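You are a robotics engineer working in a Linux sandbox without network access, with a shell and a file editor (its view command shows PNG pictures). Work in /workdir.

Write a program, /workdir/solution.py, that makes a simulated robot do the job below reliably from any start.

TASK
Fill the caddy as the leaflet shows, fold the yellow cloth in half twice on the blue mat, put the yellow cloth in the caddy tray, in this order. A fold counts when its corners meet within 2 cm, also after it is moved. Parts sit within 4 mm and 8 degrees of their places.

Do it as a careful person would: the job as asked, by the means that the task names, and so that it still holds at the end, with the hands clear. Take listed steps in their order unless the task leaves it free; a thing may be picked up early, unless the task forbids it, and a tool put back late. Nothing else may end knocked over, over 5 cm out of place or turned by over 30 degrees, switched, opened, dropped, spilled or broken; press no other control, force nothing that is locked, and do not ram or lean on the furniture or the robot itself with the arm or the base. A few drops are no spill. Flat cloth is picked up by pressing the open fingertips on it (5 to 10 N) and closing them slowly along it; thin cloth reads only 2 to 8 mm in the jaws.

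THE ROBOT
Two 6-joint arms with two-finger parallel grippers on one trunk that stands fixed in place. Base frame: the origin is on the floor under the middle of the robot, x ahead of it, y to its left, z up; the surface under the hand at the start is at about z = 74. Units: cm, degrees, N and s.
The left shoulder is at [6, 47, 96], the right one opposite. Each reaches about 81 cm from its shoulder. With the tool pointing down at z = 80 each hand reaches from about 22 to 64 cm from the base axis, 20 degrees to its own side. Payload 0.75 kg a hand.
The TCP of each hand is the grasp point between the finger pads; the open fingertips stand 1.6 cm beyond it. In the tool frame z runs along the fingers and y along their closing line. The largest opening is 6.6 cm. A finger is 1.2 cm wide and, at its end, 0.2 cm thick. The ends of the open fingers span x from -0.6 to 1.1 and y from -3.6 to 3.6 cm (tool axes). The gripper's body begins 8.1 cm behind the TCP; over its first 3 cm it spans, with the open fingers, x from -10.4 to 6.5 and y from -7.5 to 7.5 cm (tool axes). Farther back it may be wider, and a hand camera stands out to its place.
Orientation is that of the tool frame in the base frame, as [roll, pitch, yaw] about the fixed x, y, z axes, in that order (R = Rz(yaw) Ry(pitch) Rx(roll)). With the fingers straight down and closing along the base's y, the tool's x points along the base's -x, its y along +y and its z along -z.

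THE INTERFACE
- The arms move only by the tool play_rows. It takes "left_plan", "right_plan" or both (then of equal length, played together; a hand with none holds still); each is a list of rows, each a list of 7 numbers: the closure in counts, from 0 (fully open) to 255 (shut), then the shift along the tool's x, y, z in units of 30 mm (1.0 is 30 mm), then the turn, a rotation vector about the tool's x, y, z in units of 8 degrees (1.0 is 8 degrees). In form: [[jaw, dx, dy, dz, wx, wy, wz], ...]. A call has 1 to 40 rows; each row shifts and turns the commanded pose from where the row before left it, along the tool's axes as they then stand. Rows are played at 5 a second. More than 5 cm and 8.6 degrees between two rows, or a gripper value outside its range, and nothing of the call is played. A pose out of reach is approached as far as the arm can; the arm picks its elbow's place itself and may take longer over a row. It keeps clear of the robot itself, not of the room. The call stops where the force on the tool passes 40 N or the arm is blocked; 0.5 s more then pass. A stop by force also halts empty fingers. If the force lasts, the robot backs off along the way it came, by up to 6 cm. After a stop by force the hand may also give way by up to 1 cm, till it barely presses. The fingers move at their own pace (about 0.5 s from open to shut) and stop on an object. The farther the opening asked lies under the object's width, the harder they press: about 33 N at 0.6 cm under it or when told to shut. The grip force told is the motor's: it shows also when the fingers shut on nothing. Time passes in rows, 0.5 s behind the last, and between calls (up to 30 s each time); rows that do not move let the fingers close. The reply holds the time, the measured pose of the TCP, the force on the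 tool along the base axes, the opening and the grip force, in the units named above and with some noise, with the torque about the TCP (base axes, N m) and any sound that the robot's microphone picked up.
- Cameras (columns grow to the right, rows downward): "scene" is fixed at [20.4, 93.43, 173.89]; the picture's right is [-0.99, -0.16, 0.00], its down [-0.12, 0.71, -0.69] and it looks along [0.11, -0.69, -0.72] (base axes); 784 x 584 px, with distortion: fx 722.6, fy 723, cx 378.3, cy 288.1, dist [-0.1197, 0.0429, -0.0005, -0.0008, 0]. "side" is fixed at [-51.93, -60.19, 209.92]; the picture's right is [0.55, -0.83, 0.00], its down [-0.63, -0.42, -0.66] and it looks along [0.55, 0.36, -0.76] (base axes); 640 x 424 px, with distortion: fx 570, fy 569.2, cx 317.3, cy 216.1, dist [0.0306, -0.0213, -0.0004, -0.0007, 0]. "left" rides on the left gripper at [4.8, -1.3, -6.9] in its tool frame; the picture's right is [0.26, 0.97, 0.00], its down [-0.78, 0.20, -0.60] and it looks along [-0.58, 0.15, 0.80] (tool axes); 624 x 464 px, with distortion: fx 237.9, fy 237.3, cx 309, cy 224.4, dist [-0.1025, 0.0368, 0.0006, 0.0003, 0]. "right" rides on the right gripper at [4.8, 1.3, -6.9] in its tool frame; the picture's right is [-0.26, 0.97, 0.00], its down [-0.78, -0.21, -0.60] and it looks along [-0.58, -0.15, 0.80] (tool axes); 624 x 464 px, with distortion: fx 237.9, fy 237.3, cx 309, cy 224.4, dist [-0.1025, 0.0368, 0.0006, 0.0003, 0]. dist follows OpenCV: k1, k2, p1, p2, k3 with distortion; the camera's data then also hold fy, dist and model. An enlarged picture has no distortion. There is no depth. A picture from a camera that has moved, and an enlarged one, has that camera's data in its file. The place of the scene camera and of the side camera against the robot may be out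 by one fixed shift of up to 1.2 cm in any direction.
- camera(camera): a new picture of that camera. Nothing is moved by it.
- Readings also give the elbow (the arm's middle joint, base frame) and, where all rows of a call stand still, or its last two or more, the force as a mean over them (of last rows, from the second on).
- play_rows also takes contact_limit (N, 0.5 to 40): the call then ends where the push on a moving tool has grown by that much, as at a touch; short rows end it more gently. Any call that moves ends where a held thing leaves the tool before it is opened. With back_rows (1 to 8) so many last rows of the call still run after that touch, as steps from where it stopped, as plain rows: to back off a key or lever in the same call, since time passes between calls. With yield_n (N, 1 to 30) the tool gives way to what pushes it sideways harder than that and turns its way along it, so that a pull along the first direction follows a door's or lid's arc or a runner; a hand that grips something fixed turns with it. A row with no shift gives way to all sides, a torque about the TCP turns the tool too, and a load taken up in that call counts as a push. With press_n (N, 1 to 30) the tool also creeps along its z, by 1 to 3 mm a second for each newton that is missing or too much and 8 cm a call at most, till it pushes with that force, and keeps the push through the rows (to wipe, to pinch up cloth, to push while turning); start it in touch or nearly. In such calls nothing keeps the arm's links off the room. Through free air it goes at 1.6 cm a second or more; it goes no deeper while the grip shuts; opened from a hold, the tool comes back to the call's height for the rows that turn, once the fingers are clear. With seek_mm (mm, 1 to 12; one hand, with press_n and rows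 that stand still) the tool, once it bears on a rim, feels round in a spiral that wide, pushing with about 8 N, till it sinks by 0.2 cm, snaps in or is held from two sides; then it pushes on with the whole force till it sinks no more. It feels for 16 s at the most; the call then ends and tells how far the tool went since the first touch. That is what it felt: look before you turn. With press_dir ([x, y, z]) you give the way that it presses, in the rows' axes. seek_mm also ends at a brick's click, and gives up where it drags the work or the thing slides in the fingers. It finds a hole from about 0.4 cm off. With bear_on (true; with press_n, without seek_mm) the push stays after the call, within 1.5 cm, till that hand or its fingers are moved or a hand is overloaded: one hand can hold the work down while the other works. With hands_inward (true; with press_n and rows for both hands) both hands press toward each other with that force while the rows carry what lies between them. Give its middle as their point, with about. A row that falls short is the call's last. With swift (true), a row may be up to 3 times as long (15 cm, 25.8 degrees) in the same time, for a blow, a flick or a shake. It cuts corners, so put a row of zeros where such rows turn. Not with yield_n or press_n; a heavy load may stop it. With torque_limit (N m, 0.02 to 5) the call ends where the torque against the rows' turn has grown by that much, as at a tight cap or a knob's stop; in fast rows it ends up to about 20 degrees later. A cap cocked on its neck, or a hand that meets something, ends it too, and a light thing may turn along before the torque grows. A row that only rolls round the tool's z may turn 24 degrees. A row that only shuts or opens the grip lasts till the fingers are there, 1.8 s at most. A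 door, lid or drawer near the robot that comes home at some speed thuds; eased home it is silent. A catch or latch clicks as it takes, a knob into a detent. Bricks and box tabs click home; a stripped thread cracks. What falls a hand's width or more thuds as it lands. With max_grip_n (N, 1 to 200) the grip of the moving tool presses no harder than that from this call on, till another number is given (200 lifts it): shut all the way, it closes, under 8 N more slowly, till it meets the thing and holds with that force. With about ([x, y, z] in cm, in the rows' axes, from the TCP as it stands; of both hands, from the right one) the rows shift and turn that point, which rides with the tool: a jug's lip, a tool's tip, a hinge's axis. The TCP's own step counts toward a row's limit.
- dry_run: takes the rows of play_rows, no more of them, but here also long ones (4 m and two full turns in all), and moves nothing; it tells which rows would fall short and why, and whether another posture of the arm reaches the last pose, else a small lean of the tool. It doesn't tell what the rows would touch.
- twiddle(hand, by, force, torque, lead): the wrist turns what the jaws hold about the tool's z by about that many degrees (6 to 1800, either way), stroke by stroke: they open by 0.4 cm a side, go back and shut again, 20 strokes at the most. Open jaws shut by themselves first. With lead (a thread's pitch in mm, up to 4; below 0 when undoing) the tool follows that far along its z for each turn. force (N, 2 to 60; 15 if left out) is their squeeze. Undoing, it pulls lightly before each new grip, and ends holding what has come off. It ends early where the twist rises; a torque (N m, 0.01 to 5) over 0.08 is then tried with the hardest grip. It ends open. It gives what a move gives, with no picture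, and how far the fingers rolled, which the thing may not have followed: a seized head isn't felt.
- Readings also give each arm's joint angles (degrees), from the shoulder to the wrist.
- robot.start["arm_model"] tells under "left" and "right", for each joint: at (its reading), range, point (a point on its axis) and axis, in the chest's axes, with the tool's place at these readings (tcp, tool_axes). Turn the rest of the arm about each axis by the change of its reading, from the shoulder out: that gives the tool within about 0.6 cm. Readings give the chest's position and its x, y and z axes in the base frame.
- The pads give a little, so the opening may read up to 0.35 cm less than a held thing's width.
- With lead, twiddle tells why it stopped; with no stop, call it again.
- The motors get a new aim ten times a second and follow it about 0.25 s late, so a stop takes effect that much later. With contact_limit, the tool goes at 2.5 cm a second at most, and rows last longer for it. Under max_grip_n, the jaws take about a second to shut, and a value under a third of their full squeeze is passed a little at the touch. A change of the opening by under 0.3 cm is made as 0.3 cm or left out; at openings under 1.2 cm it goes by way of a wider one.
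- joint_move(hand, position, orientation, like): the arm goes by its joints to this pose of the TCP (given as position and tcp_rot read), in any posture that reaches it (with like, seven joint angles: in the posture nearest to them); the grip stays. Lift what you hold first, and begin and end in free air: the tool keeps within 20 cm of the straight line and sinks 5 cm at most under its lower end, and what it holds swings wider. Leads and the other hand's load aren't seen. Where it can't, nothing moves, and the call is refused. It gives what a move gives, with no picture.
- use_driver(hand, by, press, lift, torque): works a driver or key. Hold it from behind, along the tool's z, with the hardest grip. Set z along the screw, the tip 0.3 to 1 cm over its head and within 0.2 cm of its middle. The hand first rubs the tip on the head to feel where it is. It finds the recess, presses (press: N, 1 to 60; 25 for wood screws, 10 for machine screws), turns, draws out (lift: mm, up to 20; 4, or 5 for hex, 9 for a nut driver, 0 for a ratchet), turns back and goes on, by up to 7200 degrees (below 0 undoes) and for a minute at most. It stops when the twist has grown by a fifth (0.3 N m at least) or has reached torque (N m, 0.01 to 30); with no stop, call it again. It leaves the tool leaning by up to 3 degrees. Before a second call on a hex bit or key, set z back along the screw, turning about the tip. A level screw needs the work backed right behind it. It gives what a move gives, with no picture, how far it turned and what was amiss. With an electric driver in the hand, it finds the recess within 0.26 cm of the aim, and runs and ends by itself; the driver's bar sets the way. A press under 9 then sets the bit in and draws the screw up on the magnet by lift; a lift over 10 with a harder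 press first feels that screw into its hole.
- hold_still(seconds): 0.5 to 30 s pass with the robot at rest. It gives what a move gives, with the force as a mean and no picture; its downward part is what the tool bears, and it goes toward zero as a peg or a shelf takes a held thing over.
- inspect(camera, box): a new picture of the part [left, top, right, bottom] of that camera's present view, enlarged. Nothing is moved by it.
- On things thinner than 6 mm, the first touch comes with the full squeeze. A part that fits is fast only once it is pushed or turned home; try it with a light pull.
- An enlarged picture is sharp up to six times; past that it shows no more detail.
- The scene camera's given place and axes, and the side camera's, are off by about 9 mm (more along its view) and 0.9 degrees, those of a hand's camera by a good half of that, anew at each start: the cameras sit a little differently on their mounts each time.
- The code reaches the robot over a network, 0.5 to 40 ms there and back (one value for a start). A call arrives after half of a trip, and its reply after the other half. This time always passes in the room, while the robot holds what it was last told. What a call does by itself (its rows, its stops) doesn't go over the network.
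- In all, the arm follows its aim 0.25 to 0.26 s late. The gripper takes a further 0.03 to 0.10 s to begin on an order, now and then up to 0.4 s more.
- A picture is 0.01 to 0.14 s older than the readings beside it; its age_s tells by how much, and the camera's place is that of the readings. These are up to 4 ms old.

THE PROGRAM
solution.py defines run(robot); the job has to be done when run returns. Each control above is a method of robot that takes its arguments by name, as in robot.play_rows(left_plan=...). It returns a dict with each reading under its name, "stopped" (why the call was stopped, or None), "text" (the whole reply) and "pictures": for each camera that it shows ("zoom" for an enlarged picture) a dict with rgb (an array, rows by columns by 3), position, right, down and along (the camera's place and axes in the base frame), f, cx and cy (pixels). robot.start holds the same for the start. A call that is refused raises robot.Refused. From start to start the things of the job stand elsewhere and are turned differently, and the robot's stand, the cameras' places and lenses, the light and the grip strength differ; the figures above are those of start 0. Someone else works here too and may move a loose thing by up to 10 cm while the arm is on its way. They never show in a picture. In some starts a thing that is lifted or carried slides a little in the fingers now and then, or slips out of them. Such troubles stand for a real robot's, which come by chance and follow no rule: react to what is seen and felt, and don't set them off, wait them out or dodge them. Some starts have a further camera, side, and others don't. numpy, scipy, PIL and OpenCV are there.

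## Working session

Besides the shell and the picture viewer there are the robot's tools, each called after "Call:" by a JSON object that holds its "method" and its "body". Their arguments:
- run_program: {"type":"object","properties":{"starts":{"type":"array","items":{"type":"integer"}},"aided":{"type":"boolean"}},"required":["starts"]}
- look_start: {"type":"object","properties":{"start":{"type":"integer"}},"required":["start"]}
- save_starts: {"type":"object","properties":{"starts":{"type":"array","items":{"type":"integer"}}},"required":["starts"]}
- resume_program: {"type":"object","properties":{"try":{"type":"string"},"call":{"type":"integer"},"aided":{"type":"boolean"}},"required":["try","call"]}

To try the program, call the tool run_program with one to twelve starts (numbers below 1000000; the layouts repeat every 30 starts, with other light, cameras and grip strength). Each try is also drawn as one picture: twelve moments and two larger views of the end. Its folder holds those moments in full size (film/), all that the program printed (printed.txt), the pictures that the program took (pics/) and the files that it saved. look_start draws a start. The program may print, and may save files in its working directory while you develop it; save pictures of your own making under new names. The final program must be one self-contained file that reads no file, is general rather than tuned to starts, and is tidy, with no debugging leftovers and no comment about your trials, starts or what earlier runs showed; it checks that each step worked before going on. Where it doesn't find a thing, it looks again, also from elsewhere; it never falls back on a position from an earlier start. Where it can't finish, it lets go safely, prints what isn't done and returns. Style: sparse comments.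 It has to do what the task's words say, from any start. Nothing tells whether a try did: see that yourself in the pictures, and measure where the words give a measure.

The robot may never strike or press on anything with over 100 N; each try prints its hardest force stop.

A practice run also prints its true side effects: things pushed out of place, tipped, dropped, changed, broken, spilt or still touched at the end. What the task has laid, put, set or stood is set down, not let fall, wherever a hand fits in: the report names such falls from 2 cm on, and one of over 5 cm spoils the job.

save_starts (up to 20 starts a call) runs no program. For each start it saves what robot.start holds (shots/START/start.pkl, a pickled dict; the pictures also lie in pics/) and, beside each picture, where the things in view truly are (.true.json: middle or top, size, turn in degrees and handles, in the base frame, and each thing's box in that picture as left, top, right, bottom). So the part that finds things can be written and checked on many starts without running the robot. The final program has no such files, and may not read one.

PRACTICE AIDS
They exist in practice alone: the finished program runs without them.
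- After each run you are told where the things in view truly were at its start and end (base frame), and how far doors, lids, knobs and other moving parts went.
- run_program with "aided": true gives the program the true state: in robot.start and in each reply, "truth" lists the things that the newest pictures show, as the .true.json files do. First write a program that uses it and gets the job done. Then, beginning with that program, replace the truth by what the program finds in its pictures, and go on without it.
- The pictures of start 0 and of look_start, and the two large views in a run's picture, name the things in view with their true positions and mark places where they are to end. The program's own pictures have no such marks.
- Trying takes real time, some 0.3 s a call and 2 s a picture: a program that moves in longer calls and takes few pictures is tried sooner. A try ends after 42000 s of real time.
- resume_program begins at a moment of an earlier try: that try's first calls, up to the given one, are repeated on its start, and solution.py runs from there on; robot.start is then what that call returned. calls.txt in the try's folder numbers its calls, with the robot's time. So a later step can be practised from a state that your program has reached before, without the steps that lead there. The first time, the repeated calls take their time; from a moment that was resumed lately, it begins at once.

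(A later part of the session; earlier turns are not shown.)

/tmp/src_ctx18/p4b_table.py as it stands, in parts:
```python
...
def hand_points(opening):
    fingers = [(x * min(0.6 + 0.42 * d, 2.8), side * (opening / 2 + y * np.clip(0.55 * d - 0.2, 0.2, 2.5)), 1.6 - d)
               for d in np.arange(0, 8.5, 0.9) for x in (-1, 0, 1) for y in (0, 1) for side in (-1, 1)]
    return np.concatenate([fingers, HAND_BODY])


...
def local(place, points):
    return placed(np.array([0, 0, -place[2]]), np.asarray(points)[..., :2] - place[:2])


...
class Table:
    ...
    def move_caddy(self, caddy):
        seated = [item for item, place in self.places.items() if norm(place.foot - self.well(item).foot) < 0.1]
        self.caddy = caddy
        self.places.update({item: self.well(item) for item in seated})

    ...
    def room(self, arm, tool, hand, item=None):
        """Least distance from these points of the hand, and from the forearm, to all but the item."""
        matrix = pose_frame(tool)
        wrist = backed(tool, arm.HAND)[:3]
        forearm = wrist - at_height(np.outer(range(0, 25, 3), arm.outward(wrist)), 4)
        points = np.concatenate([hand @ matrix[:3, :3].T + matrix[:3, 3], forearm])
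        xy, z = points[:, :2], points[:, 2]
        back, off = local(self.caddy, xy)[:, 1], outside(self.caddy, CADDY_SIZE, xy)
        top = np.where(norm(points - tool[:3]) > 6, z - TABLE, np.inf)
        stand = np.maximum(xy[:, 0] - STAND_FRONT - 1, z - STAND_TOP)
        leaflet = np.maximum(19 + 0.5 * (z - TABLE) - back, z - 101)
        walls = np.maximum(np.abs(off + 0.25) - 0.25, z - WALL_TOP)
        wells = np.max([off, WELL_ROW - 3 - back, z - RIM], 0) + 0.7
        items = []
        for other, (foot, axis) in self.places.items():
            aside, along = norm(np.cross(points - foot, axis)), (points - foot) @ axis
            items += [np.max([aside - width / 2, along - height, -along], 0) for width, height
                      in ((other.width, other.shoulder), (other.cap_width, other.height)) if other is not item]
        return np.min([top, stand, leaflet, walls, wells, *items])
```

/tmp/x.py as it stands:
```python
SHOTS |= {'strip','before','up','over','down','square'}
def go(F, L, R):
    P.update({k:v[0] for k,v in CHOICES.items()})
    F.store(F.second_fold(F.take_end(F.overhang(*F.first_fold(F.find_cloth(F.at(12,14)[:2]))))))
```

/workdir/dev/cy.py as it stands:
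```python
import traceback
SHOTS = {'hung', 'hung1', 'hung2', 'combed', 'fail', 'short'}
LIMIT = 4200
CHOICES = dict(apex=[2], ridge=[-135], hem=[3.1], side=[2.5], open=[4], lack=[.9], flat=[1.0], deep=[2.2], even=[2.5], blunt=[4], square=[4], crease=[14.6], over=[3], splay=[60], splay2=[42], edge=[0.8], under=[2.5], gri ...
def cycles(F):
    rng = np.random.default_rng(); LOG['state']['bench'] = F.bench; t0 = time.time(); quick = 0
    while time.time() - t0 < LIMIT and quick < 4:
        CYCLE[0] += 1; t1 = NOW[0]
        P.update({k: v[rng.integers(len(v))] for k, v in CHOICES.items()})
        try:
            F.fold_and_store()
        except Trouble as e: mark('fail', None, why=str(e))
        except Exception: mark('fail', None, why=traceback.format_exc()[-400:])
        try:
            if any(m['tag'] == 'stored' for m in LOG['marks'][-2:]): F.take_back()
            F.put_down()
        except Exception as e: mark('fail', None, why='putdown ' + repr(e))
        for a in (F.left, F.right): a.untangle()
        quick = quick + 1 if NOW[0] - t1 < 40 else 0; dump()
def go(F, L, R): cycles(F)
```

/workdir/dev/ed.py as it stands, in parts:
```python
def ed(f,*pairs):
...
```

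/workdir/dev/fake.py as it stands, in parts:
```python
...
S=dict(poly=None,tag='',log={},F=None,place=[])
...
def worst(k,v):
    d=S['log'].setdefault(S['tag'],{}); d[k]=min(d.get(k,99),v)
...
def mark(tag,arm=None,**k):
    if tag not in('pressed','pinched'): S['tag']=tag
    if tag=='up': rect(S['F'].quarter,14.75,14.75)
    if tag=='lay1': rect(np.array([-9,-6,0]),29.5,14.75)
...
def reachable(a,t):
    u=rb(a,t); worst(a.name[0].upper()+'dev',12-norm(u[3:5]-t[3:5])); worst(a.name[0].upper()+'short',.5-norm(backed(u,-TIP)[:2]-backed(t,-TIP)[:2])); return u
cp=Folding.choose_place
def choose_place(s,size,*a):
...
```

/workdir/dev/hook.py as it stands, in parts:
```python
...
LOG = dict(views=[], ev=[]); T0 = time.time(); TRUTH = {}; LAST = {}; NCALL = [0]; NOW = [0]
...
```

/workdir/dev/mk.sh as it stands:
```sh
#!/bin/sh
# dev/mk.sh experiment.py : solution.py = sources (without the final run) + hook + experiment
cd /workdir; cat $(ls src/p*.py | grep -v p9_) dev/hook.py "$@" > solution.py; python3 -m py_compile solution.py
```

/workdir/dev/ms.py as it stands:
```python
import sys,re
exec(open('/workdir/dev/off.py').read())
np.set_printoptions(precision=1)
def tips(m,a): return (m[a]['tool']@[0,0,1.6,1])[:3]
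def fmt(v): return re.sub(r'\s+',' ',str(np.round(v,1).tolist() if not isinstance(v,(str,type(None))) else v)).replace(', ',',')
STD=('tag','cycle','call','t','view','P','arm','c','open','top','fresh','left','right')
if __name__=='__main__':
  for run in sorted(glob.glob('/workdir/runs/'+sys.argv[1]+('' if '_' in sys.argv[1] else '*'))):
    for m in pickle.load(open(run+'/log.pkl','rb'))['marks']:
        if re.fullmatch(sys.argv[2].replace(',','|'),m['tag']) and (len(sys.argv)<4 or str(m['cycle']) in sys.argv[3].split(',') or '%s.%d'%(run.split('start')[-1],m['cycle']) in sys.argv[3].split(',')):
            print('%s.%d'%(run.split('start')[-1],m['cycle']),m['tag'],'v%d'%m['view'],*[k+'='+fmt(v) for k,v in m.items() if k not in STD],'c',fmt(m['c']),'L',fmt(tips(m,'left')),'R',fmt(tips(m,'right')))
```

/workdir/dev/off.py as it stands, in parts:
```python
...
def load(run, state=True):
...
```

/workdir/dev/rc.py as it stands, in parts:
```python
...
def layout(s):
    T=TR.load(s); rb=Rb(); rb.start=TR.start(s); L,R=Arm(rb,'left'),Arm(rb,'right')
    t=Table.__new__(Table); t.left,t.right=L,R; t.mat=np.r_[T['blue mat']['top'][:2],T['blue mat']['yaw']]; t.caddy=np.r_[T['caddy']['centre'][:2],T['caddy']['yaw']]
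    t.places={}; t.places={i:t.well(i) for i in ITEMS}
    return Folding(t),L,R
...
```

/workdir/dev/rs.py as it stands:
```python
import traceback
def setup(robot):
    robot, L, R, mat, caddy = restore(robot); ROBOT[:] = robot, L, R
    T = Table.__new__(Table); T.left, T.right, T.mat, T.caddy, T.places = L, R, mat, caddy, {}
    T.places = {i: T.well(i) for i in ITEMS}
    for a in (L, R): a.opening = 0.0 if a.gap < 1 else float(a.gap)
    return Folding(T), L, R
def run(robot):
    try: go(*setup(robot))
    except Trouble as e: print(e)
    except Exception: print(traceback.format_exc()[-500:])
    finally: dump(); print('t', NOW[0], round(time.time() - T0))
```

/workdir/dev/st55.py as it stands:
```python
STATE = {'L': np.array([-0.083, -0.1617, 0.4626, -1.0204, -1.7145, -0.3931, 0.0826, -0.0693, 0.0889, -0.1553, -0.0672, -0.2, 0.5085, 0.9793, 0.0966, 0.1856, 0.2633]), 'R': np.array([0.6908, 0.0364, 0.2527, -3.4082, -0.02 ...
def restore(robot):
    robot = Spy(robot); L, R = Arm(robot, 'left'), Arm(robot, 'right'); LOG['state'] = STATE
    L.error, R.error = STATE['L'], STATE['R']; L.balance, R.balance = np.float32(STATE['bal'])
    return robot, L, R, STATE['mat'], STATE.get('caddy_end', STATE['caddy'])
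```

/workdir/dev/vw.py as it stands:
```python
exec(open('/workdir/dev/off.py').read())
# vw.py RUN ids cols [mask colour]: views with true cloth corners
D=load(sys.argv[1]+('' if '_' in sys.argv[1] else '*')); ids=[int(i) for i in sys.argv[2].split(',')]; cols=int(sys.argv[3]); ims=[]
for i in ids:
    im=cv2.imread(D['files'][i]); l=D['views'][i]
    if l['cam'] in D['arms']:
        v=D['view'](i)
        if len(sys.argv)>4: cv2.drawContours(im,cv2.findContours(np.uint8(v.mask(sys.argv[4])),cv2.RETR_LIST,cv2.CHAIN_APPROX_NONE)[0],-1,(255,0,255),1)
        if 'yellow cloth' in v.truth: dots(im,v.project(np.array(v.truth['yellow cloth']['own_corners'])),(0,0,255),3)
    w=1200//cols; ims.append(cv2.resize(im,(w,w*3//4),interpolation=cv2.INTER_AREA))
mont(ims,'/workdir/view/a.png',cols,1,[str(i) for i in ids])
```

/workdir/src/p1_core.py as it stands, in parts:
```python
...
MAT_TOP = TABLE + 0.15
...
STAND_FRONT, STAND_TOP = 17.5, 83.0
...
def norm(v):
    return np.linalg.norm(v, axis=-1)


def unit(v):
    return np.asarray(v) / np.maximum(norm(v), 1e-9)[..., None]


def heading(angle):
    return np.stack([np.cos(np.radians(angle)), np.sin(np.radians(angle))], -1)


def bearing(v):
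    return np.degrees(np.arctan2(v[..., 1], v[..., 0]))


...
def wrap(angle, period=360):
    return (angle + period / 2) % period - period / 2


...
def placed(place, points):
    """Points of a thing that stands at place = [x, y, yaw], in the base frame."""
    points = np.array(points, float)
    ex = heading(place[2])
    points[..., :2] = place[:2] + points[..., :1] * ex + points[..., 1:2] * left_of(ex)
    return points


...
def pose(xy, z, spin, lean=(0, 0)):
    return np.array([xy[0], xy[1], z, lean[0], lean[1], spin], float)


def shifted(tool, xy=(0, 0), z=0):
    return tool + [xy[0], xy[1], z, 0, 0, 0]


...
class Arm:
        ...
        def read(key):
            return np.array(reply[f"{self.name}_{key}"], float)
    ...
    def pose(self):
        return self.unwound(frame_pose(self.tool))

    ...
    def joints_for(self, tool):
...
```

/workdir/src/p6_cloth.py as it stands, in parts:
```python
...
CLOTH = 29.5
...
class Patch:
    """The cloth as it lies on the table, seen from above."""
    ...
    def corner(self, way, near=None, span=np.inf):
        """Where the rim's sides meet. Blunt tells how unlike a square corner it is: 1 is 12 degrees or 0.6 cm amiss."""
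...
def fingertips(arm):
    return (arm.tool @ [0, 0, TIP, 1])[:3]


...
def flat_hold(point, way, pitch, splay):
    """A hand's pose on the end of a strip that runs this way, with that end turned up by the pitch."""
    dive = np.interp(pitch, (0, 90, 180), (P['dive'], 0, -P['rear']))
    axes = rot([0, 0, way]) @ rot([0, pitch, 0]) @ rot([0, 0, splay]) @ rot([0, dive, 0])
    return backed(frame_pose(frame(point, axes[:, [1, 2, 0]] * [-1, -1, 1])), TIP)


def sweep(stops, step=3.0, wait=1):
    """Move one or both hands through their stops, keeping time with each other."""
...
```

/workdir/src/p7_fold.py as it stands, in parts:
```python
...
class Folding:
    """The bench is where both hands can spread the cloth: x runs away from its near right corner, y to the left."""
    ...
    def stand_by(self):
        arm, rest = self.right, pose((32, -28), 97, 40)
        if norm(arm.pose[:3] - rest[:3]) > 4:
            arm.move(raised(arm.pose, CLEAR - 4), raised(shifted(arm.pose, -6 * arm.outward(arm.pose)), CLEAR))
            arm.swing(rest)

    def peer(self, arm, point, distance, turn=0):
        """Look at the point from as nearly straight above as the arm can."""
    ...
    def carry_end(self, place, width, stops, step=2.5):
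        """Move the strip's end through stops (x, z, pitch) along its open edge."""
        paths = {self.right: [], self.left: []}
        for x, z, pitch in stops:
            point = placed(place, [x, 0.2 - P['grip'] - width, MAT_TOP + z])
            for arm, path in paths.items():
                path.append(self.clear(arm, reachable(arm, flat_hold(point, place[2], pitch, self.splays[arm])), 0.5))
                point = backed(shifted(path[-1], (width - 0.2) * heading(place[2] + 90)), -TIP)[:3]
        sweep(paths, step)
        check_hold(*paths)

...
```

View /workdir/view/a.png

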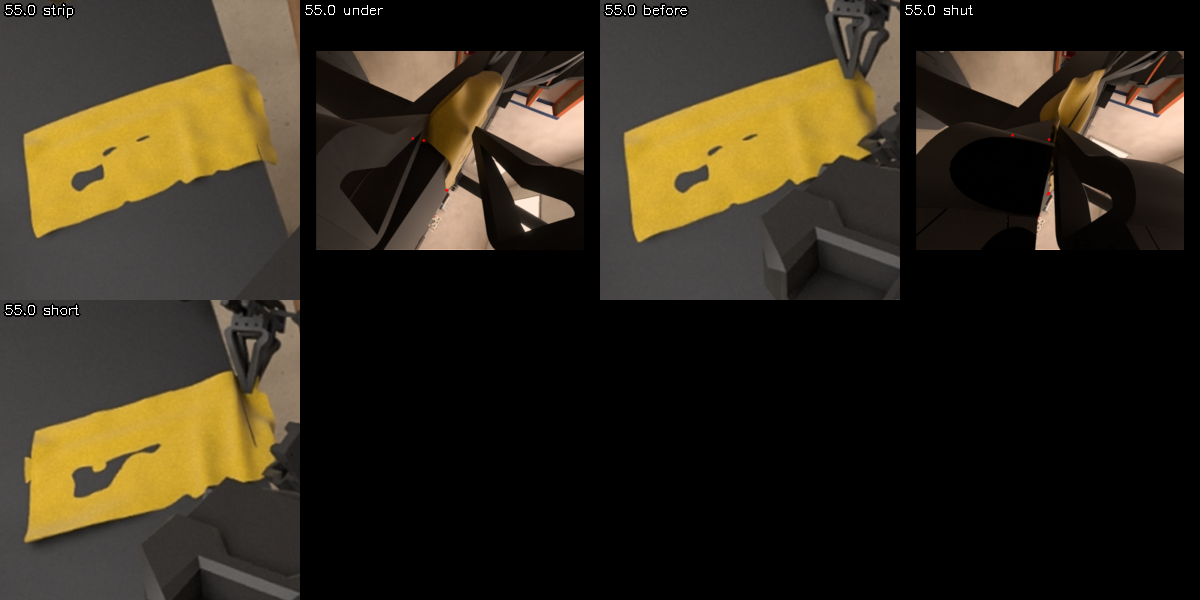

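```bash
cd /workdir && sed -i "s/^'''), \"for arm in tools/''', \"for arm in tools/" /tmp/e.py && python3 /tmp/e.py && python3 dev/fake.py 25 4 29 20 && dev/mk.sh dev/st55.py dev/rs.py dev/cy.py /tmp/x.py
```

```text
25 31,8,-9/-2 31,10,-21/-1 
4 27,17,-3/3 25,19,-14/2 over:Rshort-1.5 !square the right hand does not reach the cloth
29 29,6,3/6 24,11,-24/-2 
20 30,-9,3/-2 30,-7,-26/-2 
```

Call:
{"method": "resume_program", "body": {"try": "068_start55", "call": 326, "aided": true}}

```text
start 55: the program ran to its end; ended at 592 s after 42 calls; force stops 0; side effects: screen cloth is still touched; picture: runs/103_start55/film.png
truly, at the start (base frame, cm): air duster middle [30.6, -3.7, 79.9], turned -101.0 degrees; putty pot middle [28.4, -20.5, 76.8], turned 137.0 degrees; screen spray middle [32.1, -10.4, 79.3], turned 51.0 degrees; swab tube middle [29.6, 2.0, 78.0], turned 95.0 degrees; keyboard brush middle [26.2, -9.1, 77.8], turned -59.0 degrees; yellow cloth middle [55.0, 25.1, 76.1], its own corners [[43.8, 27.1, 75.4], [48.0, 23.1, 74.3], [58.9, 15.5, 74.3], [61.8, 37.7, 74.4]], 30% lying open; blue mat top [50.3, 23.5, 74.2], turned -98.0 degrees; caddy tray top [47.4, -11.4, 74.4], turned -98.0 degrees; caddy middle [50.3, -11.8, 75.5], turned -98.0 degrees
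truly, at the end (base frame, cm): air duster middle [61.0, -6.7, 80.3], turned -157.0 degrees; putty pot middle [60.1, -11.9, 77.2], turned 99.0 degrees; screen spray middle [59.3, -16.6, 79.7], turned 106.0 degrees; swab tube middle [58.4, -20.9, 78.4], turned 101.0 degrees; keyboard brush middle [57.7, -24.6, 78.2], turned -49.0 degrees; yellow cloth middle [5.6, 0.6, 83.5], its own corners [[-9.4, 7.3, 83.5], [19.3, 7.0, 81.7], [19.8, 7.0, 81.0], [-9.0, 7.5, 83.4]], 50% lying open; blue mat top [50.3, 23.5, 74.2], turned -98.0 degrees; caddy tray top [46.3, -12.6, 74.4], turned -101.0 degrees; caddy middle [49.3, -13.2, 75.5], turned -101.0 degrees
truly, parts that move: white spares box right side turns from 90 (shut) to 0 (open) degrees: 0 at the start, 0 to 0 on the way, 0 at the end; white spares box right front ear turns from 90 (shut) to 0 (open) degrees: -0 at the start, -0 to -0 on the way, -0 at the end; white spares box right back ear turns from 90 (shut) to 0 (open) degrees: 0 at the start, 0 to 0 on the way, 0 at the end; white spares box right lid wing turns from 90 (shut) to 0 (open) degrees: 0 at the start, 0 to 0 on the way, 0 at the end
the left hand does not hold the cloth
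t 592.1 195
```

```bash
cd /workdir && T=strip,under,before,shut,up,hung2,laid,over,down,square,stored,short; python3 dev/ms.py 103 $T; grep TEXT runs/103_start55/log.txt | cut -c1-200;  python3 dev/tg.py 103 $T 4
```

```text
55.0 strip v7 sides=[28.2,16.8,30.1,8.5] lack=[0.4,0.4,3.3,0.1] corners=[19.2,-7.0,19.6,9.8] c [[-9.4,7.3,83.5],[19.2,7.0,81.7],[19.6,7.0,80.9],[-9.0,7.5,83.4]] L [8.4,-2.2,103.5] R [31.7,-28.6,95.8]
55.0 under v8 c [[-9.4,7.3,83.5],[19.2,7.0,81.7],[19.6,7.0,80.9],[-9.0,7.5,83.4]] L [18.0,6.4,83.0] R [18.0,-3.4,82.0]
55.0 before v10 c [[-9.4,7.3,83.5],[19.5,7.0,81.9],[20.0,7.0,81.3],[-9.0,7.5,83.4]] L [17.2,6.2,86.7] R [16.9,-3.5,86.9]
55.0 shut v11 gap=[2.2,0.0] c [[-9.4,7.3,83.5],[19.3,7.0,81.7],[19.8,7.0,81.0],[-9.0,7.5,83.4]] L [18.1,7.2,85.0] R [17.8,-4.1,83.8]
4
```

View /workdir/view/a.png

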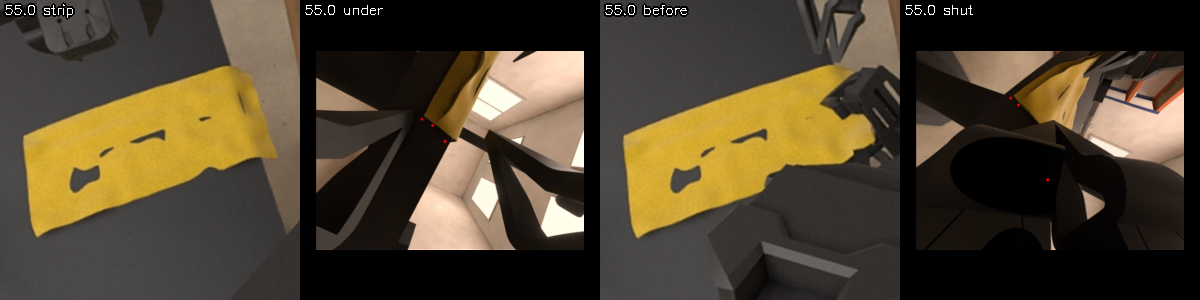

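```bash
cd /workdir && python3 -c "
exec(open('dev/ed.py').read())
ed('src/p7_fold.py','self.peer(left, near - [0, 10], 38)','self.peer(left, near + [2, 0], 38, 90)')" && python3 dev/fake.py 25 && dev/mk.sh dev/st55.py dev/rs.py dev/cy.py /tmp/x.py
```

```text
25 31,8,-9/-2 31,10,-21/-1 
```

Call:
{"method": "resume_program", "body": {"try": "068_start55", "call": 326, "aided": true}}

```text
start 55: the program ran to its end; ended at 609 s after 62 calls; force stops 0; side effects: none; picture: runs/104_start55/film.png
truly, at the start (base frame, cm): air duster middle [30.6, -3.7, 79.9], turned -101.0 degrees; putty pot middle [28.4, -20.5, 76.8], turned 137.0 degrees; screen spray middle [32.1, -10.4, 79.3], turned 51.0 degrees; swab tube middle [29.6, 2.0, 78.0], turned 95.0 degrees; keyboard brush middle [26.2, -9.1, 77.8], turned -59.0 degrees; yellow cloth middle [55.0, 25.1, 76.1], its own corners [[43.8, 27.1, 75.4], [48.0, 23.1, 74.3], [58.9, 15.5, 74.3], [61.8, 37.7, 74.4]], 30% lying open; blue mat top [50.3, 23.5, 74.2], turned -98.0 degrees; caddy tray top [47.4, -11.4, 74.4], turned -98.0 degrees; caddy middle [50.3, -11.8, 75.5], turned -98.0 degrees
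truly, at the end (base frame, cm): air duster middle [61.0, -6.7, 80.3], turned -157.0 degrees; putty pot middle [60.1, -11.9, 77.2], turned 99.0 degrees; screen spray middle [59.3, -16.6, 79.7], turned 106.0 degrees; swab tube middle [58.4, -20.9, 78.4], turned 101.0 degrees; keyboard brush middle [57.7, -24.6, 78.2], turned -49.0 degrees; yellow cloth middle [35.7, 12.8, 74.6], its own corners [[36.5, 23.5, 74.3], [26.3, 18.8, 74.0], [26.8, 19.5, 74.1], [38.7, 23.1, 74.3]], 34% lying open; blue mat top [50.3, 23.5, 74.2], turned -98.0 degrees; caddy tray top [46.3, -12.6, 74.4], turned -101.0 degrees; caddy middle [49.3, -13.2, 75.5], turned -101.0 degrees
truly, parts that move: white spares box right side turns from 90 (shut) to 0 (open) degrees: 0 at the start, 0 to 0 on the way, 0 at the end; white spares box right front ear turns from 90 (shut) to 0 (open) degrees: -0 at the start, -0 to -0 on the way, -0 at the end; white spares box right back ear turns from 90 (shut) to 0 (open) degrees: 0 at the start, 0 to 0 on the way, 0 at the end; white spares box right lid wing turns from 90 (shut) to 0 (open) degrees: 0 at the start, 0 to 0 on the way, 0 at the end
the second fold is not even
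t 608.4 276
```

```bash
cd /workdir && T=strip,before,shut,up,hung2,laid,over,down,square,stored,short; python3 dev/ms.py 104 $T; grep TEXT runs/104_start55/log.txt | cut -c1-200;  python3 dev/tg.py 104 ${T#strip,} 4
```

```text
55.0 strip v7 sides=[19.9,14.8,27.5,16.7] lack=[0.1,0.0,1.6,0.8] corners=[18.9,-7.1,19.3,7.6] c [[-9.4,7.5,83.5],[19.2,6.9,81.7],[19.6,6.9,80.9],[-9.0,7.6,83.4]] L [4.2,0.5,103.8] R [31.9,-28.4,95.8]
55.0 before v10 c [[-9.4,7.5,83.5],[20.0,6.9,84.9],[20.6,6.6,84.9],[-9.0,7.6,83.4]] L [17.0,4.1,86.7] R [17.0,-3.7,86.8]
55.0 shut v11 gap=[2.2,2.6] c [[-9.4,7.5,83.5],[20.1,6.9,85.2],[20.7,6.5,85.1],[-9.0,7.6,83.4]] L [18.3,4.8,84.0] R [17.7,-4.5,85.2]
55.0 up v13 c [[33.3,10.1,79.0],[31.5,8.4,108.6],[31.7,7.8,109.4],[34.3,10.8,79.9]] L [31.4,6.0,106.6] R [31.9,-3.6,105.5]
55.0 hung2 v14 c [[31.8,24.7,77.5],[32.6,24.4,107.3],[32.4,23.8,108.1],[32.7,25.4,78.3]] L [32.0,22.1,105.3] R [29.3,13.9,105.3]
55.0 laid v15 corner=[33.5,19.9] off=[-1.1,-4.3] blunt=3.3 turn=-13.5 c [[34.1,23.8,74.3],[47.0,20.2,89.5],[46.6,19.7,90.3],[36.4,24.2,74.3]] L [46.7,17.7,87.5] R [43.6,8.7,86.8]
55.0 over v17 c [[36.5,23.5,74.3],[36.4,17.9,83.9],[35.2,17.7,84.3],[38.7,23.1,74.3]] L [36.4,15.5,81.8] R [32.0,7.6,82.3]
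55.0 down v19 c [[36.5,23.5,74.3],[33.8,19.3,85.7],[32.4,19.1,85.6],[38.7,23.1,74.4]] L [34.6,16.8,83.8] R [30.5,8.5,83.5]
55.0 square v21 sides=[14.9,21.4,21.8,13.4] lack=[0.4,0.3,5.9,0.7] yaw=-7.9 target=[33.5,19.9,-27.5] c [[36.5,23.5,74.3],[26.3,18.8,74.0],[26.8,19.5,74.1],[38.7,23.1,74.3]] L [36.6,10.6,91.2] R [31.9,-28.0,95.4]
8
```

View /workdir/view/a.png

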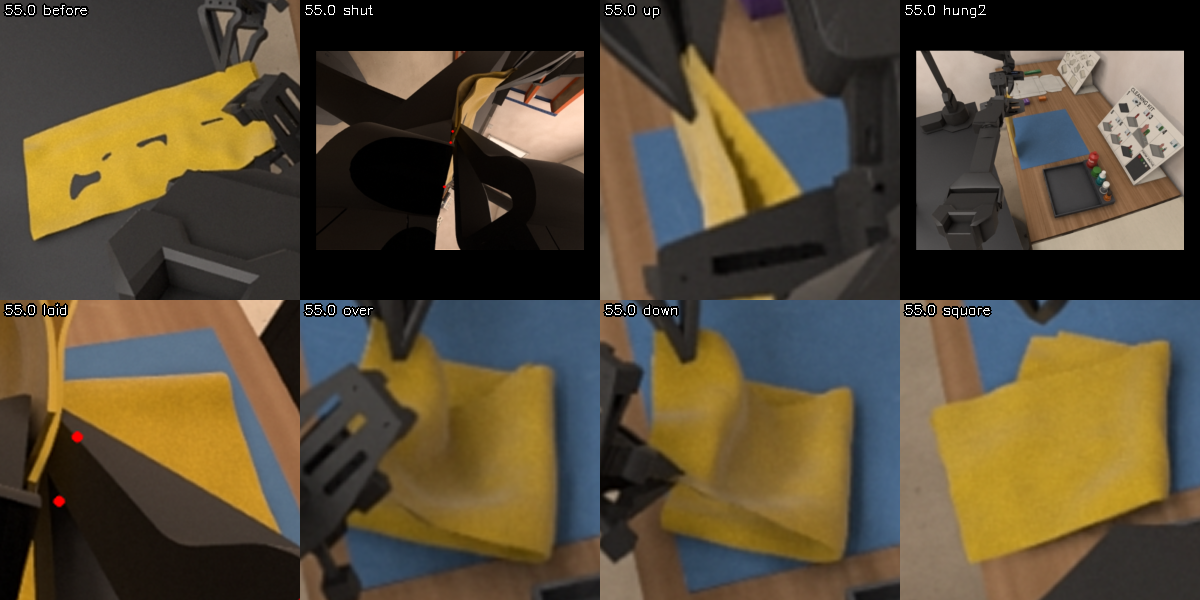

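```bash
cd /workdir; grep -n "MARK" runs/104_start55/log.txt | cut -c1-40; cat > /tmp/k2.py <<'E'
import sys; sys.argv=['x','1','2']
exec(open('/workdir/dev/fake.py').read().split("if __name__=='__main__':")[0])
np.set_printoptions(precision=1,suppress=True,linewidth=200)
S.update(err=0); F,L,R=layout(25); F.table.move_caddy(np.array([49.3,-13.2,-101]))
pl=np.array([33.5,19.9,-27.5])
for x,z,p in (4.5,7.5,30),(2.5,4,10),(2.5,1.5,0):
    t=flat_hold(placed(pl,[x,-11.6,MAT_TOP+z]),pl[2],p,F.splays[R]); u=reachable(R,t); print(t,u,R.joints_for(u),[round(F.table.room(R,shifted(u,z=k),hand_points(2.5)),1) for k in range(0,10,2)])
E
python3 /tmp/k2.py; tail -12 runs/104_start55/calls.txt | cut -c1-250; grep STOP runs/104_start55/log.txt
```

```text
1:[14 520 19] MARK pressed 4.48 4.48 {'a
3:[17 525 37] MARK pinched 0.22 0.19 {'o
4:[19 527 48] MARK hung1 0.22 0.19 {'spa
5:[21 537 83] MARK lay1 0.22 0.19 {}
6:[31 562 166] MARK strip 6.56 2.50 {'si
7:[35 573 191] MARK under 6.56 6.56 {}
8:[38 576 200] MARK before 6.56 6.56 {}
9:[42 582 217] MARK shut 0.26 0.22 {'gap
10:[45 586 232] MARK up 0.26 0.22 {}
11:[47 588 239] MARK hung2 0.26 0.22 {}
12:[49 592 250] MARK laid 0.26 0.22 {'co
13:[52 594 259] MARK over 0.26 0.22 {}
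14:[55 596 266] MARK down 0.26 0.22 {}
15:[62 608 276] MARK square 6.59 1.54 {'
[ 31.3   6.7  82.7  35.3  33.6 101.6] [ 31.3   6.7  82.7  34.9  32.7 101.6] [ 71.6  38.4  92.6 -77.4  21.2  38.1] [np.float64(1.7), np.float64(2.6), np.float64(3.5), np.float64(4.8), np.float64(6.8)]
[ 29.3   7.8  79.2  41.5  25.8 111.3] [ 29.3   7.8  79.2  41.1  24.9 111.3] [ 77.3  46.3  85.  -73.2  34.   24.7] [np.float64(-1.1), np.float64(-0.5), np.float64(0.4), np.float64(1.5), np.float64(3.1)]
[ 29.3   7.9  76.7  45.2  21.3 115.3] [ 29.3   8.   76.7  44.8  20.4 115.3] [ 79.   51.9  80.  -72.8  40.2  19.6] [np.float64(-1.8), np.float64(-1.2), np.float64(-1.2), np.float64(-0.2), np.float64(0.7)]
377 594.3 s camera
378 594.3 s camera
379 596.0 s play_rows
380 596.0 s camera
381 596.0 s camera
382 597.4 s play_rows
383 599.7 s play_rows
384 600.8 s play_rows
385 604.7 s play_rows
386 608.4 s play_rows
387 608.4 s camera
388 608.5 s camera
```

```bash
cd /workdir && python3 - <<'E'
exec(open('dev/ed.py').read())
ed('src/p7_fold.py',"flat_hold(point, place[2], pitch, self.splays[arm])), 0.5))","flat_hold(point, place[2], max(pitch, 32 * (arm is self.right)), self.splays[arm])), 0.5))")
ed('src/p6_cloth.py',"np.interp(pitch, (0, 90, 180), (P['dive'], 0, -P['rear']))","np.interp(pitch, (25, 90, 180), (P['dive'], 0, -P['rear']))")
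ed('src/p4b_table.py',"z - STAND_TOP)","z - STAND_TOP - 2)")
ed('dev/fake.py',"cp=Folding.choose_place","""cl=Folding.clear
def clear(s,a,t,*k):
    u=cl(s,a,t,*k); worst(a.name[0].upper()+'high',1.5-u[2]+t[2]); return u
Folding.clear=clear
cp=Folding.choose_place""")
E
python3 dev/fake.py 25 4 8 29 14 28 20
cat > /tmp/x2.py <<'E'
SHOTS |= {'over','down','square','lay'}
def go(F, L, R):
    P.update({k:v[0] for k,v in CHOICES.items()})
    width=9.4; hang=CLOTH-2.3
    place = np.r_[placed(F.quarter, [0, CLOTH / 2]), F.quarter[2]]
    F.carry_end(place, width, [(-4, hang + 2, 90), (2, hang - 2, 100), (9, hang - 8, 105), (13, 15, 105)]); mark('lay')
    for s in (17,11,115),(20,8,125),(24,5,135):
        F.carry_end(place, width, [s]); mark('lay')
    F.carry_end(place, width, [(20,10,115),(15,13.5,90)]); mark('laid',L); mark('laid',R)
    F.carry_end(place, width, [(11,12.5,70)]); mark('laid',L); mark('laid',R)
    F.carry_end(place, width, [(8,10.5,50)]); mark('laid',L); mark('laid',R)
    c=LOG['marks'][-1]['c']; c=c[c[:,2].argsort()[:2]].mean(0); target=np.r_[c[:2],place[2]]
    F.carry_end(target, width, [(4.5, 7.5, 30)], 2); mark('over')
    F.carry_end(target, width, [(P['short'], 4, 10), (P['short'], 1.5, 0)], 2); mark('down')
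    L.opening = R.opening = 1.5
    sweep({arm: [arm.pose] * 2 for arm in (L, R)})
    sweep({arm: [shifted(arm.pose, -2.5 * unit(arm.pose[3:5]), z) for z in (1, 9)] for arm in (L, R)}, 1.5)
    F.stand_by(); mark('square')
E
dev/mk.sh dev/st55.py dev/rs.py dev/cy.py /tmp/x2.py
```

```text
25 31,8,-9/-2 31,10,-21/-1 lay1:Rhigh-0.5 under:Rroom-0.2 under:Lroom-0.2 
4 27,17,-3/3 25,19,-14/2 hung:Rhigh-0.5 passed:Rhigh-0.5 hung1:Rhigh-1.5 lay1:Rhigh-0.5 under:Rroom-0.2 under:Lroom-0.2 over:Rshort-0.5 !square the right hand does not reach the cloth
8 28,16,-3/3 25,20,-15/1 hung:Rhigh-0.5 passed:Rhigh-0.5 hung1:Rhigh-1.5 lay1:Rhigh-0.5 under:Rroom-0.2 under:Lroom-0.2 over:Rshort-0.5 over:Rhigh-4.5 !square the right hand does not reach the cloth
29 29,6,3/6 24,11,-24/-2 hung:Rhigh-4.5 lay1:Rhigh-0.5 under:Rroom-0.2 under:Lroom-0.2 over:Rhigh-5.5 
14 29,4,3/3 24,10,-26/-3 hung:Rhigh-1.5 lay1:Rhigh-0.5 under:Rroom-0.2 under:Lroom-0.2 over:Rhigh-4.5 
28 37,12,-12/1 38,11,-11/1 hung:Rhigh-0.5 passed:Rhigh-0.5 hung1:Rhigh-1.5 lay1:Rhigh-0.5 under:Rroom-0.2 under:Lroom-0.2 hung2:Rdev-2.0 !square the right hand does not reach the cloth
20 30,-9,3/-2 30,-7,-26/-2 lay1:Rhigh-0.5 under:Rroom-0.1 under:Lroom-0.2 
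```

Call:
{"method": "resume_program", "body": {"try": "104_start55", "call": 372, "aided": true}}

```text
start 55: the program ran to its end; ended at 610 s after 26 calls; force stops 0; side effects: none; picture: runs/105_start55/film.png
truly, at the start (base frame, cm): air duster middle [30.6, -3.7, 79.9], turned -101.0 degrees; putty pot middle [28.4, -20.5, 76.8], turned 137.0 degrees; screen spray middle [32.1, -10.4, 79.3], turned 51.0 degrees; swab tube middle [29.6, 2.0, 78.0], turned 95.0 degrees; keyboard brush middle [26.2, -9.1, 77.8], turned -59.0 degrees; yellow cloth middle [55.0, 25.1, 76.1], its own corners [[43.8, 27.1, 75.4], [48.0, 23.1, 74.3], [58.9, 15.5, 74.3], [61.8, 37.7, 74.4]], 30% lying open; blue mat top [50.3, 23.5, 74.2], turned -98.0 degrees; caddy tray top [47.4, -11.4, 74.4], turned -98.0 degrees; caddy middle [50.3, -11.8, 75.5], turned -98.0 degrees
truly, at the end (base frame, cm): air duster middle [61.0, -6.7, 80.3], turned -157.0 degrees; putty pot middle [60.1, -11.9, 77.2], turned 99.0 degrees; screen spray middle [59.3, -16.6, 79.7], turned 106.0 degrees; swab tube middle [58.4, -20.9, 78.4], turned 101.0 degrees; keyboard brush middle [57.7, -24.6, 78.2], turned -49.0 degrees; yellow cloth middle [42.2, 14.7, 74.6], its own corners [[36.7, 22.8, 74.3], [37.5, 23.6, 75.0], [37.1, 23.5, 75.0], [38.4, 23.2, 74.4]], 26% lying open; blue mat top [50.3, 23.5, 74.2], turned -98.0 degrees; caddy tray top [46.3, -12.6, 74.4], turned -101.0 degrees; caddy middle [49.3, -13.2, 75.5], turned -101.0 degrees; fan carton middle [49.6, 57.4, 75.2], turned -91.0 degrees; paste carton middle [61.5, 56.2, 75.1], turned -14.0 degrees; white spares box right front ear middle [46.2, 66.7, 74.1], turned to -0.0 degrees (shut 90.0, open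 0.0)
truly, parts that move: white spares box right side turns from 90 (shut) to 0 (open) degrees: 0 at the start, 0 to 0 on the way, 0 at the end; white spares box right front ear turns from 90 (shut) to 0 (open) degrees: -0 at the start, -0 to -0 on the way, -0 at the end; white spares box right back ear turns from 90 (shut) to 0 (open) degrees: 0 at the start, 0 to 0 on the way, 0 at the end; white spares box right lid wing turns from 90 (shut) to 0 (open) degrees: 0 at the start, 0 to 0 on the way, 0 at the end
t 610.5 289
```

```bash
cd /workdir && T=lay,laid,over,down,square,stored,short; python3 dev/ms.py 105 $T; grep TEXT runs/105_start55/log.txt | cut -c1-200;  python3 dev/tg.py 105 laid,down,square 4 full
```

```text
55.0 lay v0 c [[31.2,25.2,74.2],[48.2,19.8,90.2],[48.3,19.2,91.0],[33.1,25.5,74.4]] L [47.3,17.5,88.3] R [44.2,8.6,88.0]
55.0 lay v1 c [[31.3,25.2,74.2],[52.4,18.5,87.0],[52.5,17.8,87.7],[33.1,25.6,74.4]] L [51.3,16.2,85.1] R [48.5,7.5,85.2]
55.0 lay v2 c [[31.5,25.3,74.2],[55.2,17.6,83.9],[55.5,16.9,84.5],[33.3,25.6,74.4]] L [54.0,15.3,82.0] R [51.3,6.3,82.1]
55.0 lay v3 c [[37.5,23.7,74.3],[58.7,16.3,86.9],[59.1,15.7,87.5],[39.4,23.9,74.4]] L [57.8,13.8,85.1] R [55.0,5.3,85.2]
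55.0 laid v4 c [[37.5,23.7,74.3],[50.0,19.5,89.2],[49.8,18.8,90.1],[39.3,23.9,74.4]] L [49.4,17.0,87.3] R [46.4,7.8,86.9]
55.0 laid v5 c [[37.5,23.7,74.3],[50.0,19.5,89.2],[49.8,18.8,90.1],[39.3,23.9,74.4]] L [49.4,17.0,87.3] R [46.4,7.8,86.9]
55.0 laid v6 c [[37.5,23.7,74.3],[46.0,20.2,88.9],[45.5,19.6,89.7],[39.3,23.9,74.4]] L [45.5,17.8,86.8] R [42.8,9.3,86.6]
55.0 laid v7 c [[37.5,23.7,74.3],[46.0,20.2,88.9],[45.5,19.6,89.7],[39.3,23.9,74.4]] L [45.5,17.8,86.8] R [42.8,9.3,86.6]
55.0 laid v8 c [[37.5,23.7,74.3],[43.1,21.1,87.2],[42.2,20.6,87.9],[39.3,23.9,74.4]] L [42.8,18.9,85.0] R [40.0,10.1,85.1]
55.0 laid v9 c [[37.5,23.7,74.3],[43.1,21.1,87.2],[42.2,20.6,87.9],[39.3,23.9,74.4]] L [42.8,18.9,85.0] R [40.0,10.1,85.1]
55.0 over v10 c [[37.5,23.7,74.3],[41.9,22.2,84.0],[40.8,21.8,84.4],[39.3,23.9,74.4]] L [42.0,20.1,81.6] R [39.1,11.5,81.8]
55.0 down v11 c [[37.5,23.5,74.3],[38.9,22.9,77.9],[37.6,22.5,77.9],[39.3,23.9,74.3]] L [40.0,20.6,76.0] R [37.3,12.1,75.9]
55.0 square v12 c [[36.7,22.8,74.3],[37.5,23.6,75.0],[37.1,23.5,75.0],[38.4,23.2,74.4]] L [39.4,23.1,84.9] R [31.8,-28.2,95.8]
8
```

View /workdir/view/a.png

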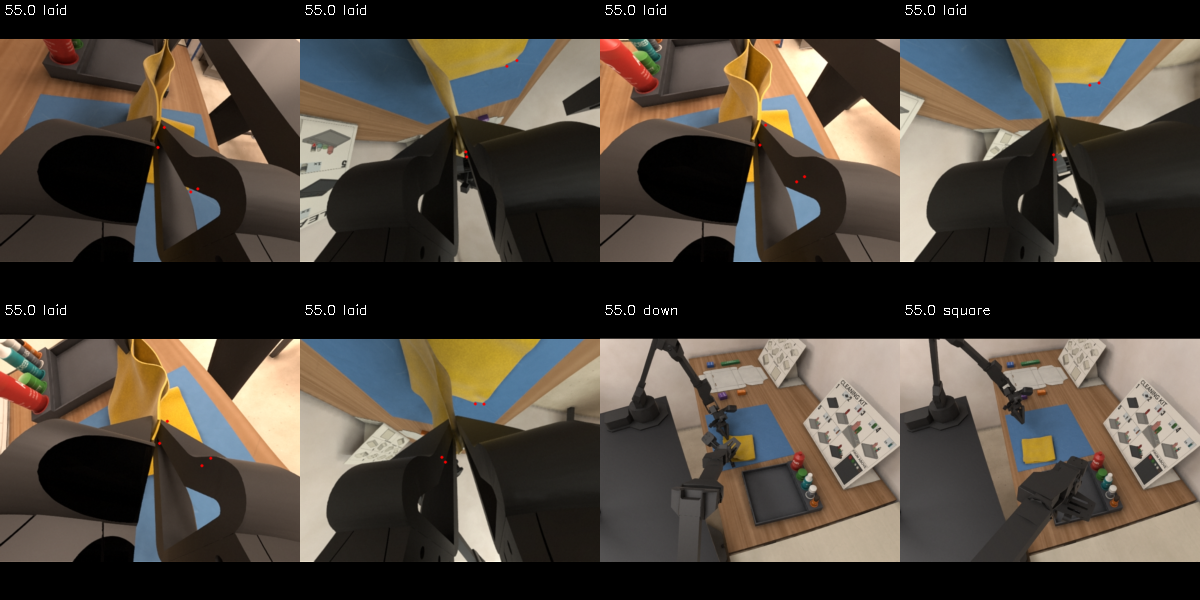

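```bash
cd /workdir; cat > /tmp/x2.py <<'E'
SHOTS |= {'hung','lay','lay0'}
def go(F, L, R):
    P.update({k:v[0] for k,v in CHOICES.items()})
    h=27.8
    place = np.r_[placed(F.quarter, [3, CLOTH / 2]), F.quarter[2]]
    def m(t,**k):
        mark(t,**k); c=LOG['marks'][-1]['c']; LOG['marks'][-1].update(d=np.r_[local(place,c[3])-local(place,c[0]),c[3,2]-c[0,2]],at=local(place,c[0]))
    for width,e in (9.4,2.5),(10,2.5),(10,4),(10,1.5):
        F.carry_end(place, width, [(-6, h + 3, 90)]); m('hung',w=norm(fingertips(L)-fingertips(R)))
        F.carry_end(place, width, [(-5, h, 90), (-1, h - e, 95), (5+e, h - e-.5, 100)],2); m('lay0',e=e,z=fingertips(L)[2]-MAT_TOP)
        F.carry_end(place, width, [(11, h-8, 105), (14, 15, 100)]); m('lay')
        F.carry_end(place, width, [(4, h-2, 90),(0,h+3,90)],4)
E
dev/mk.sh dev/st55.py dev/rs.py dev/cy.py /tmp/x2.py
```

```text
(no output)
```

Call:
{"method": "resume_program", "body": {"try": "104_start55", "call": 372, "aided": true}}

```text
start 55: the program ran to its end; ended at 620 s after 28 calls; force stops 0; side effects: screen cloth is still touched; picture: runs/106_start55/film.png
truly, at the start (base frame, cm): air duster middle [30.6, -3.7, 79.9], turned -101.0 degrees; putty pot middle [28.4, -20.5, 76.8], turned 137.0 degrees; screen spray middle [32.1, -10.4, 79.3], turned 51.0 degrees; swab tube middle [29.6, 2.0, 78.0], turned 95.0 degrees; keyboard brush middle [26.2, -9.1, 77.8], turned -59.0 degrees; yellow cloth middle [55.0, 25.1, 76.1], its own corners [[43.8, 27.1, 75.4], [48.0, 23.1, 74.3], [58.9, 15.5, 74.3], [61.8, 37.7, 74.4]], 30% lying open; blue mat top [50.3, 23.5, 74.2], turned -98.0 degrees; caddy tray top [47.4, -11.4, 74.4], turned -98.0 degrees; caddy middle [50.3, -11.8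, 75.5], turned -98.0 degrees
truly, at the end (base frame, cm): air duster middle [61.0, -6.7, 80.3], turned -157.0 degrees; putty pot middle [60.1, -11.9, 77.2], turned 99.0 degrees; screen spray middle [59.3, -16.6, 79.7], turned 106.0 degrees; swab tube middle [58.4, -20.9, 78.4], turned 101.0 degrees; keyboard brush middle [57.7, -24.6, 78.2], turned -49.0 degrees; yellow cloth middle [36.0, 17.1, 92.2], its own corners [[37.2, 24.2, 77.2], [38.4, 23.1, 107.0], [38.2, 22.4, 107.9], [38.3, 24.5, 78.1]], 6% lying open; blue mat top [50.3, 23.5, 74.2], turned -98.0 degrees; caddy tray top [46.3, -12.6, 74.4], turned -101.0 degrees; caddy middle [49.3, -13.2, 75.5], turned -101.0 degrees
t 620.0 107
```

```bash
cd /workdir && python3 dev/ms.py 106 hung,lay0,lay,short | sed 's/ c \[.*//'
```

```text
55.0 hung v0 w=9.3 d=[1.5,0.8,0.9] at=[-5.5,0.2]
55.0 lay0 v1 e=2.5 z=24.3 d=[1.7,0.6,0.0] at=[-0.6,-0.0]
55.0 lay v2 d=[1.6,0.8,0.0] at=[-0.5,-0.3]
55.0 hung v3 w=9.8 d=[0.4,0.8,0.9] at=[-7.7,-0.2]
55.0 lay0 v4 e=2.5 z=24.6 d=[2.0,0.9,0.0] at=[-0.4,-1.2]
55.0 lay v5 d=[1.7,1.0,0.1] at=[-0.1,-1.3]
55.0 hung v6 w=9.9 d=[0.4,0.6,0.9] at=[-7.0,0.0]
55.0 lay0 v7 e=4 z=22.9 d=[2.1,0.9,0.1] at=[-1.6,-1.7]
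55.0 lay v8 d=[2.0,1.1,0.1] at=[-1.6,-1.9]
55.0 hung v9 w=9.8 d=[0.6,0.6,0.9] at=[-7.2,-0.6]
55.0 lay0 v10 e=1.5 z=25.7 d=[1.4,0.6,0.0] at=[0.9,-0.8]
55.0 lay v11 d=[1.4,0.7,-0.1] at=[1.0,-0.9]
```

```bash
cd /workdir; cat > /tmp/a.py <<'E'
exec(open('/workdir/dev/off.py').read())
D=load('105_start55')
for i in 5,7,9,4,6,8:
    v=D['view'](i); p=Patch([v],np.array([38,18.]))
    o=[]
    for w,n in (135,(37.5,23.7)),(225,(32.5,10)):
        try: c=p.corner(heading(-21+w),np.array(n),8); o+=[c.point.round(1),round(float(wrap(bearing(c.inward)+180-w))),round(float(c.blunt),1)]
        except Trouble: o+=['-']
    print(i,*o)
E
python3 /tmp/a.py; cat src/p2_view.py | sed -n 1,114p | grep -n "def \|class "; python3 dev/vw.py 105_start55 7,8 2 yellow
```

```text
5 [37.9 23. ] -15 9.3 -
7 [38.  22.9] -15 1.8 [35.5 15. ] -14 0.4
9 [37.7 24. ] -18 1.5 [34.1 11. ] -8 1.4
4 - [33.5 10. ] -29 8.3
6 [35.8 16.4] -38 3.1 [34.1  2.2] -88 6.3
8 [37.  20.9] -41 4.3 [32.4  2.2] -60 6.2
4:def sample(image, pixels):
12:def disc(radius):
17:def grid(centre, half, cell):
22:class View:
25:    def __init__(self, arm, picture):
37:    def rgb(self):
41:    def frame(self):
44:    def project(self, points, camera=None):
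53:    def rays(self, pixels):
61:    def on_level(self, pixels, z):
66:    def shows(self, pixels, margin=2):
69:    def mask(self, colour):
74:    def classify(self, colour):
91:    def tint(self, colour):
97:def look(arm):
101:def magnify(view, point, radius):
109:def facing(point, distance, spin, lean=(0, 0)):
```

View /workdir/view/a.png

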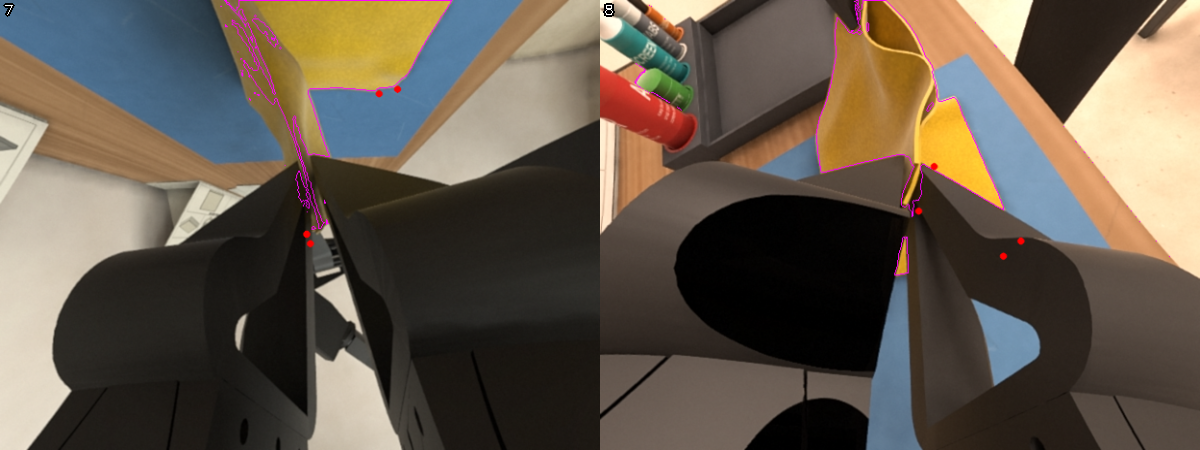

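```bash
cd /workdir && sed -n 66,114p src/p2_view.py; python3 dev/vw.py 104_start55 6 3 yellow; python3 -c "
import cv2; i=cv2.imread('/workdir/view/a.png'); cv2.imwrite('/workdir/view/a.png',i[:,:400])"
```

```text
    def shows(self, pixels, margin=2):
        return ((pixels >= margin) & (pixels <= self.size - 1 - margin)).all(-1)

    def mask(self, colour):
        if self.masks.get(colour, (None,))[0] is not self.arm.balance:
            self.masks[colour] = self.arm.balance, self.classify(colour)
        return self.masks[colour][1]

    def classify(self, colour):
        r, g, b = np.moveaxis(np.log(self.rgb + 8), -1, 0)
        red, blue, light = r - g, b - g, self.rgb.max(-1)
        grey = (np.abs(red - 0.08) < 0.25) & (np.abs(blue + 0.03) < 0.27)
        return {
            "blue": lambda: (blue - red > 0.4) & (red < -0.15) & (blue > 0.12),
            "wood": lambda: (red + 0.45 * blue > 0.08) & (red < 0.6) & (blue < -0.1),
            "straw": lambda: (red + 0.42 * blue < 0.06) & (np.abs(red - 0.25) < 0.25) & (blue < -0.24),
            "yellow": lambda: self.mask("straw") & ((light > 150) | (blue < -0.6)),
            "red": lambda: (red > 0.6) & (blue > -0.35),
            "green": lambda: (red < -0.12) & (blue < -0.3),
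            "teal": lambda: (red < -0.35) & (np.abs(blue) < 0.25),
            "orange": lambda: (red > 0.42) & (blue < -0.48),
            "white": lambda: grey & (light > 150),
            "dark": lambda: grey & (light < 125),
        }[colour]()

    def tint(self, colour):
        return self.rgb @ np.float32({
            "red": (1, -0.5, -0.5), "green": (-0.6, 1.3, -0.7), "teal": (-1, 0.5, 0.5),
            "white": (0.2, 0.2, 0.2), "orange": (0.8, 0, -0.8)}[colour])


def look(arm):
    return View(arm, arm.robot.camera(camera=arm.name)["pictures"][arm.name])


def magnify(view, point, radius):
    """An enlarged picture of what lies within the radius of the point."""
    half = radius * view.focal[0] / norm(point - view.frame[:3, 3])
    centre = np.clip(view.project(point), half, view.size - half)
    box = [int(edge) for edge in (*(centre - half), *(centre + half))]
    return View(view.arm, view.arm.robot.inspect(camera=view.arm.name, box=box)["pictures"]["zoom"])


def facing(point, distance, spin, lean=(0, 0)):
    """The pose from which the hand's camera sees the point clear of the fingers."""
    tool = pose(point, point[2], spin, lean)
    tool[:3] -= pose_frame(tool)[:3, :3] @ [4.8 - 0.2 * distance, 0, distance - 6.9]
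    return tool
```

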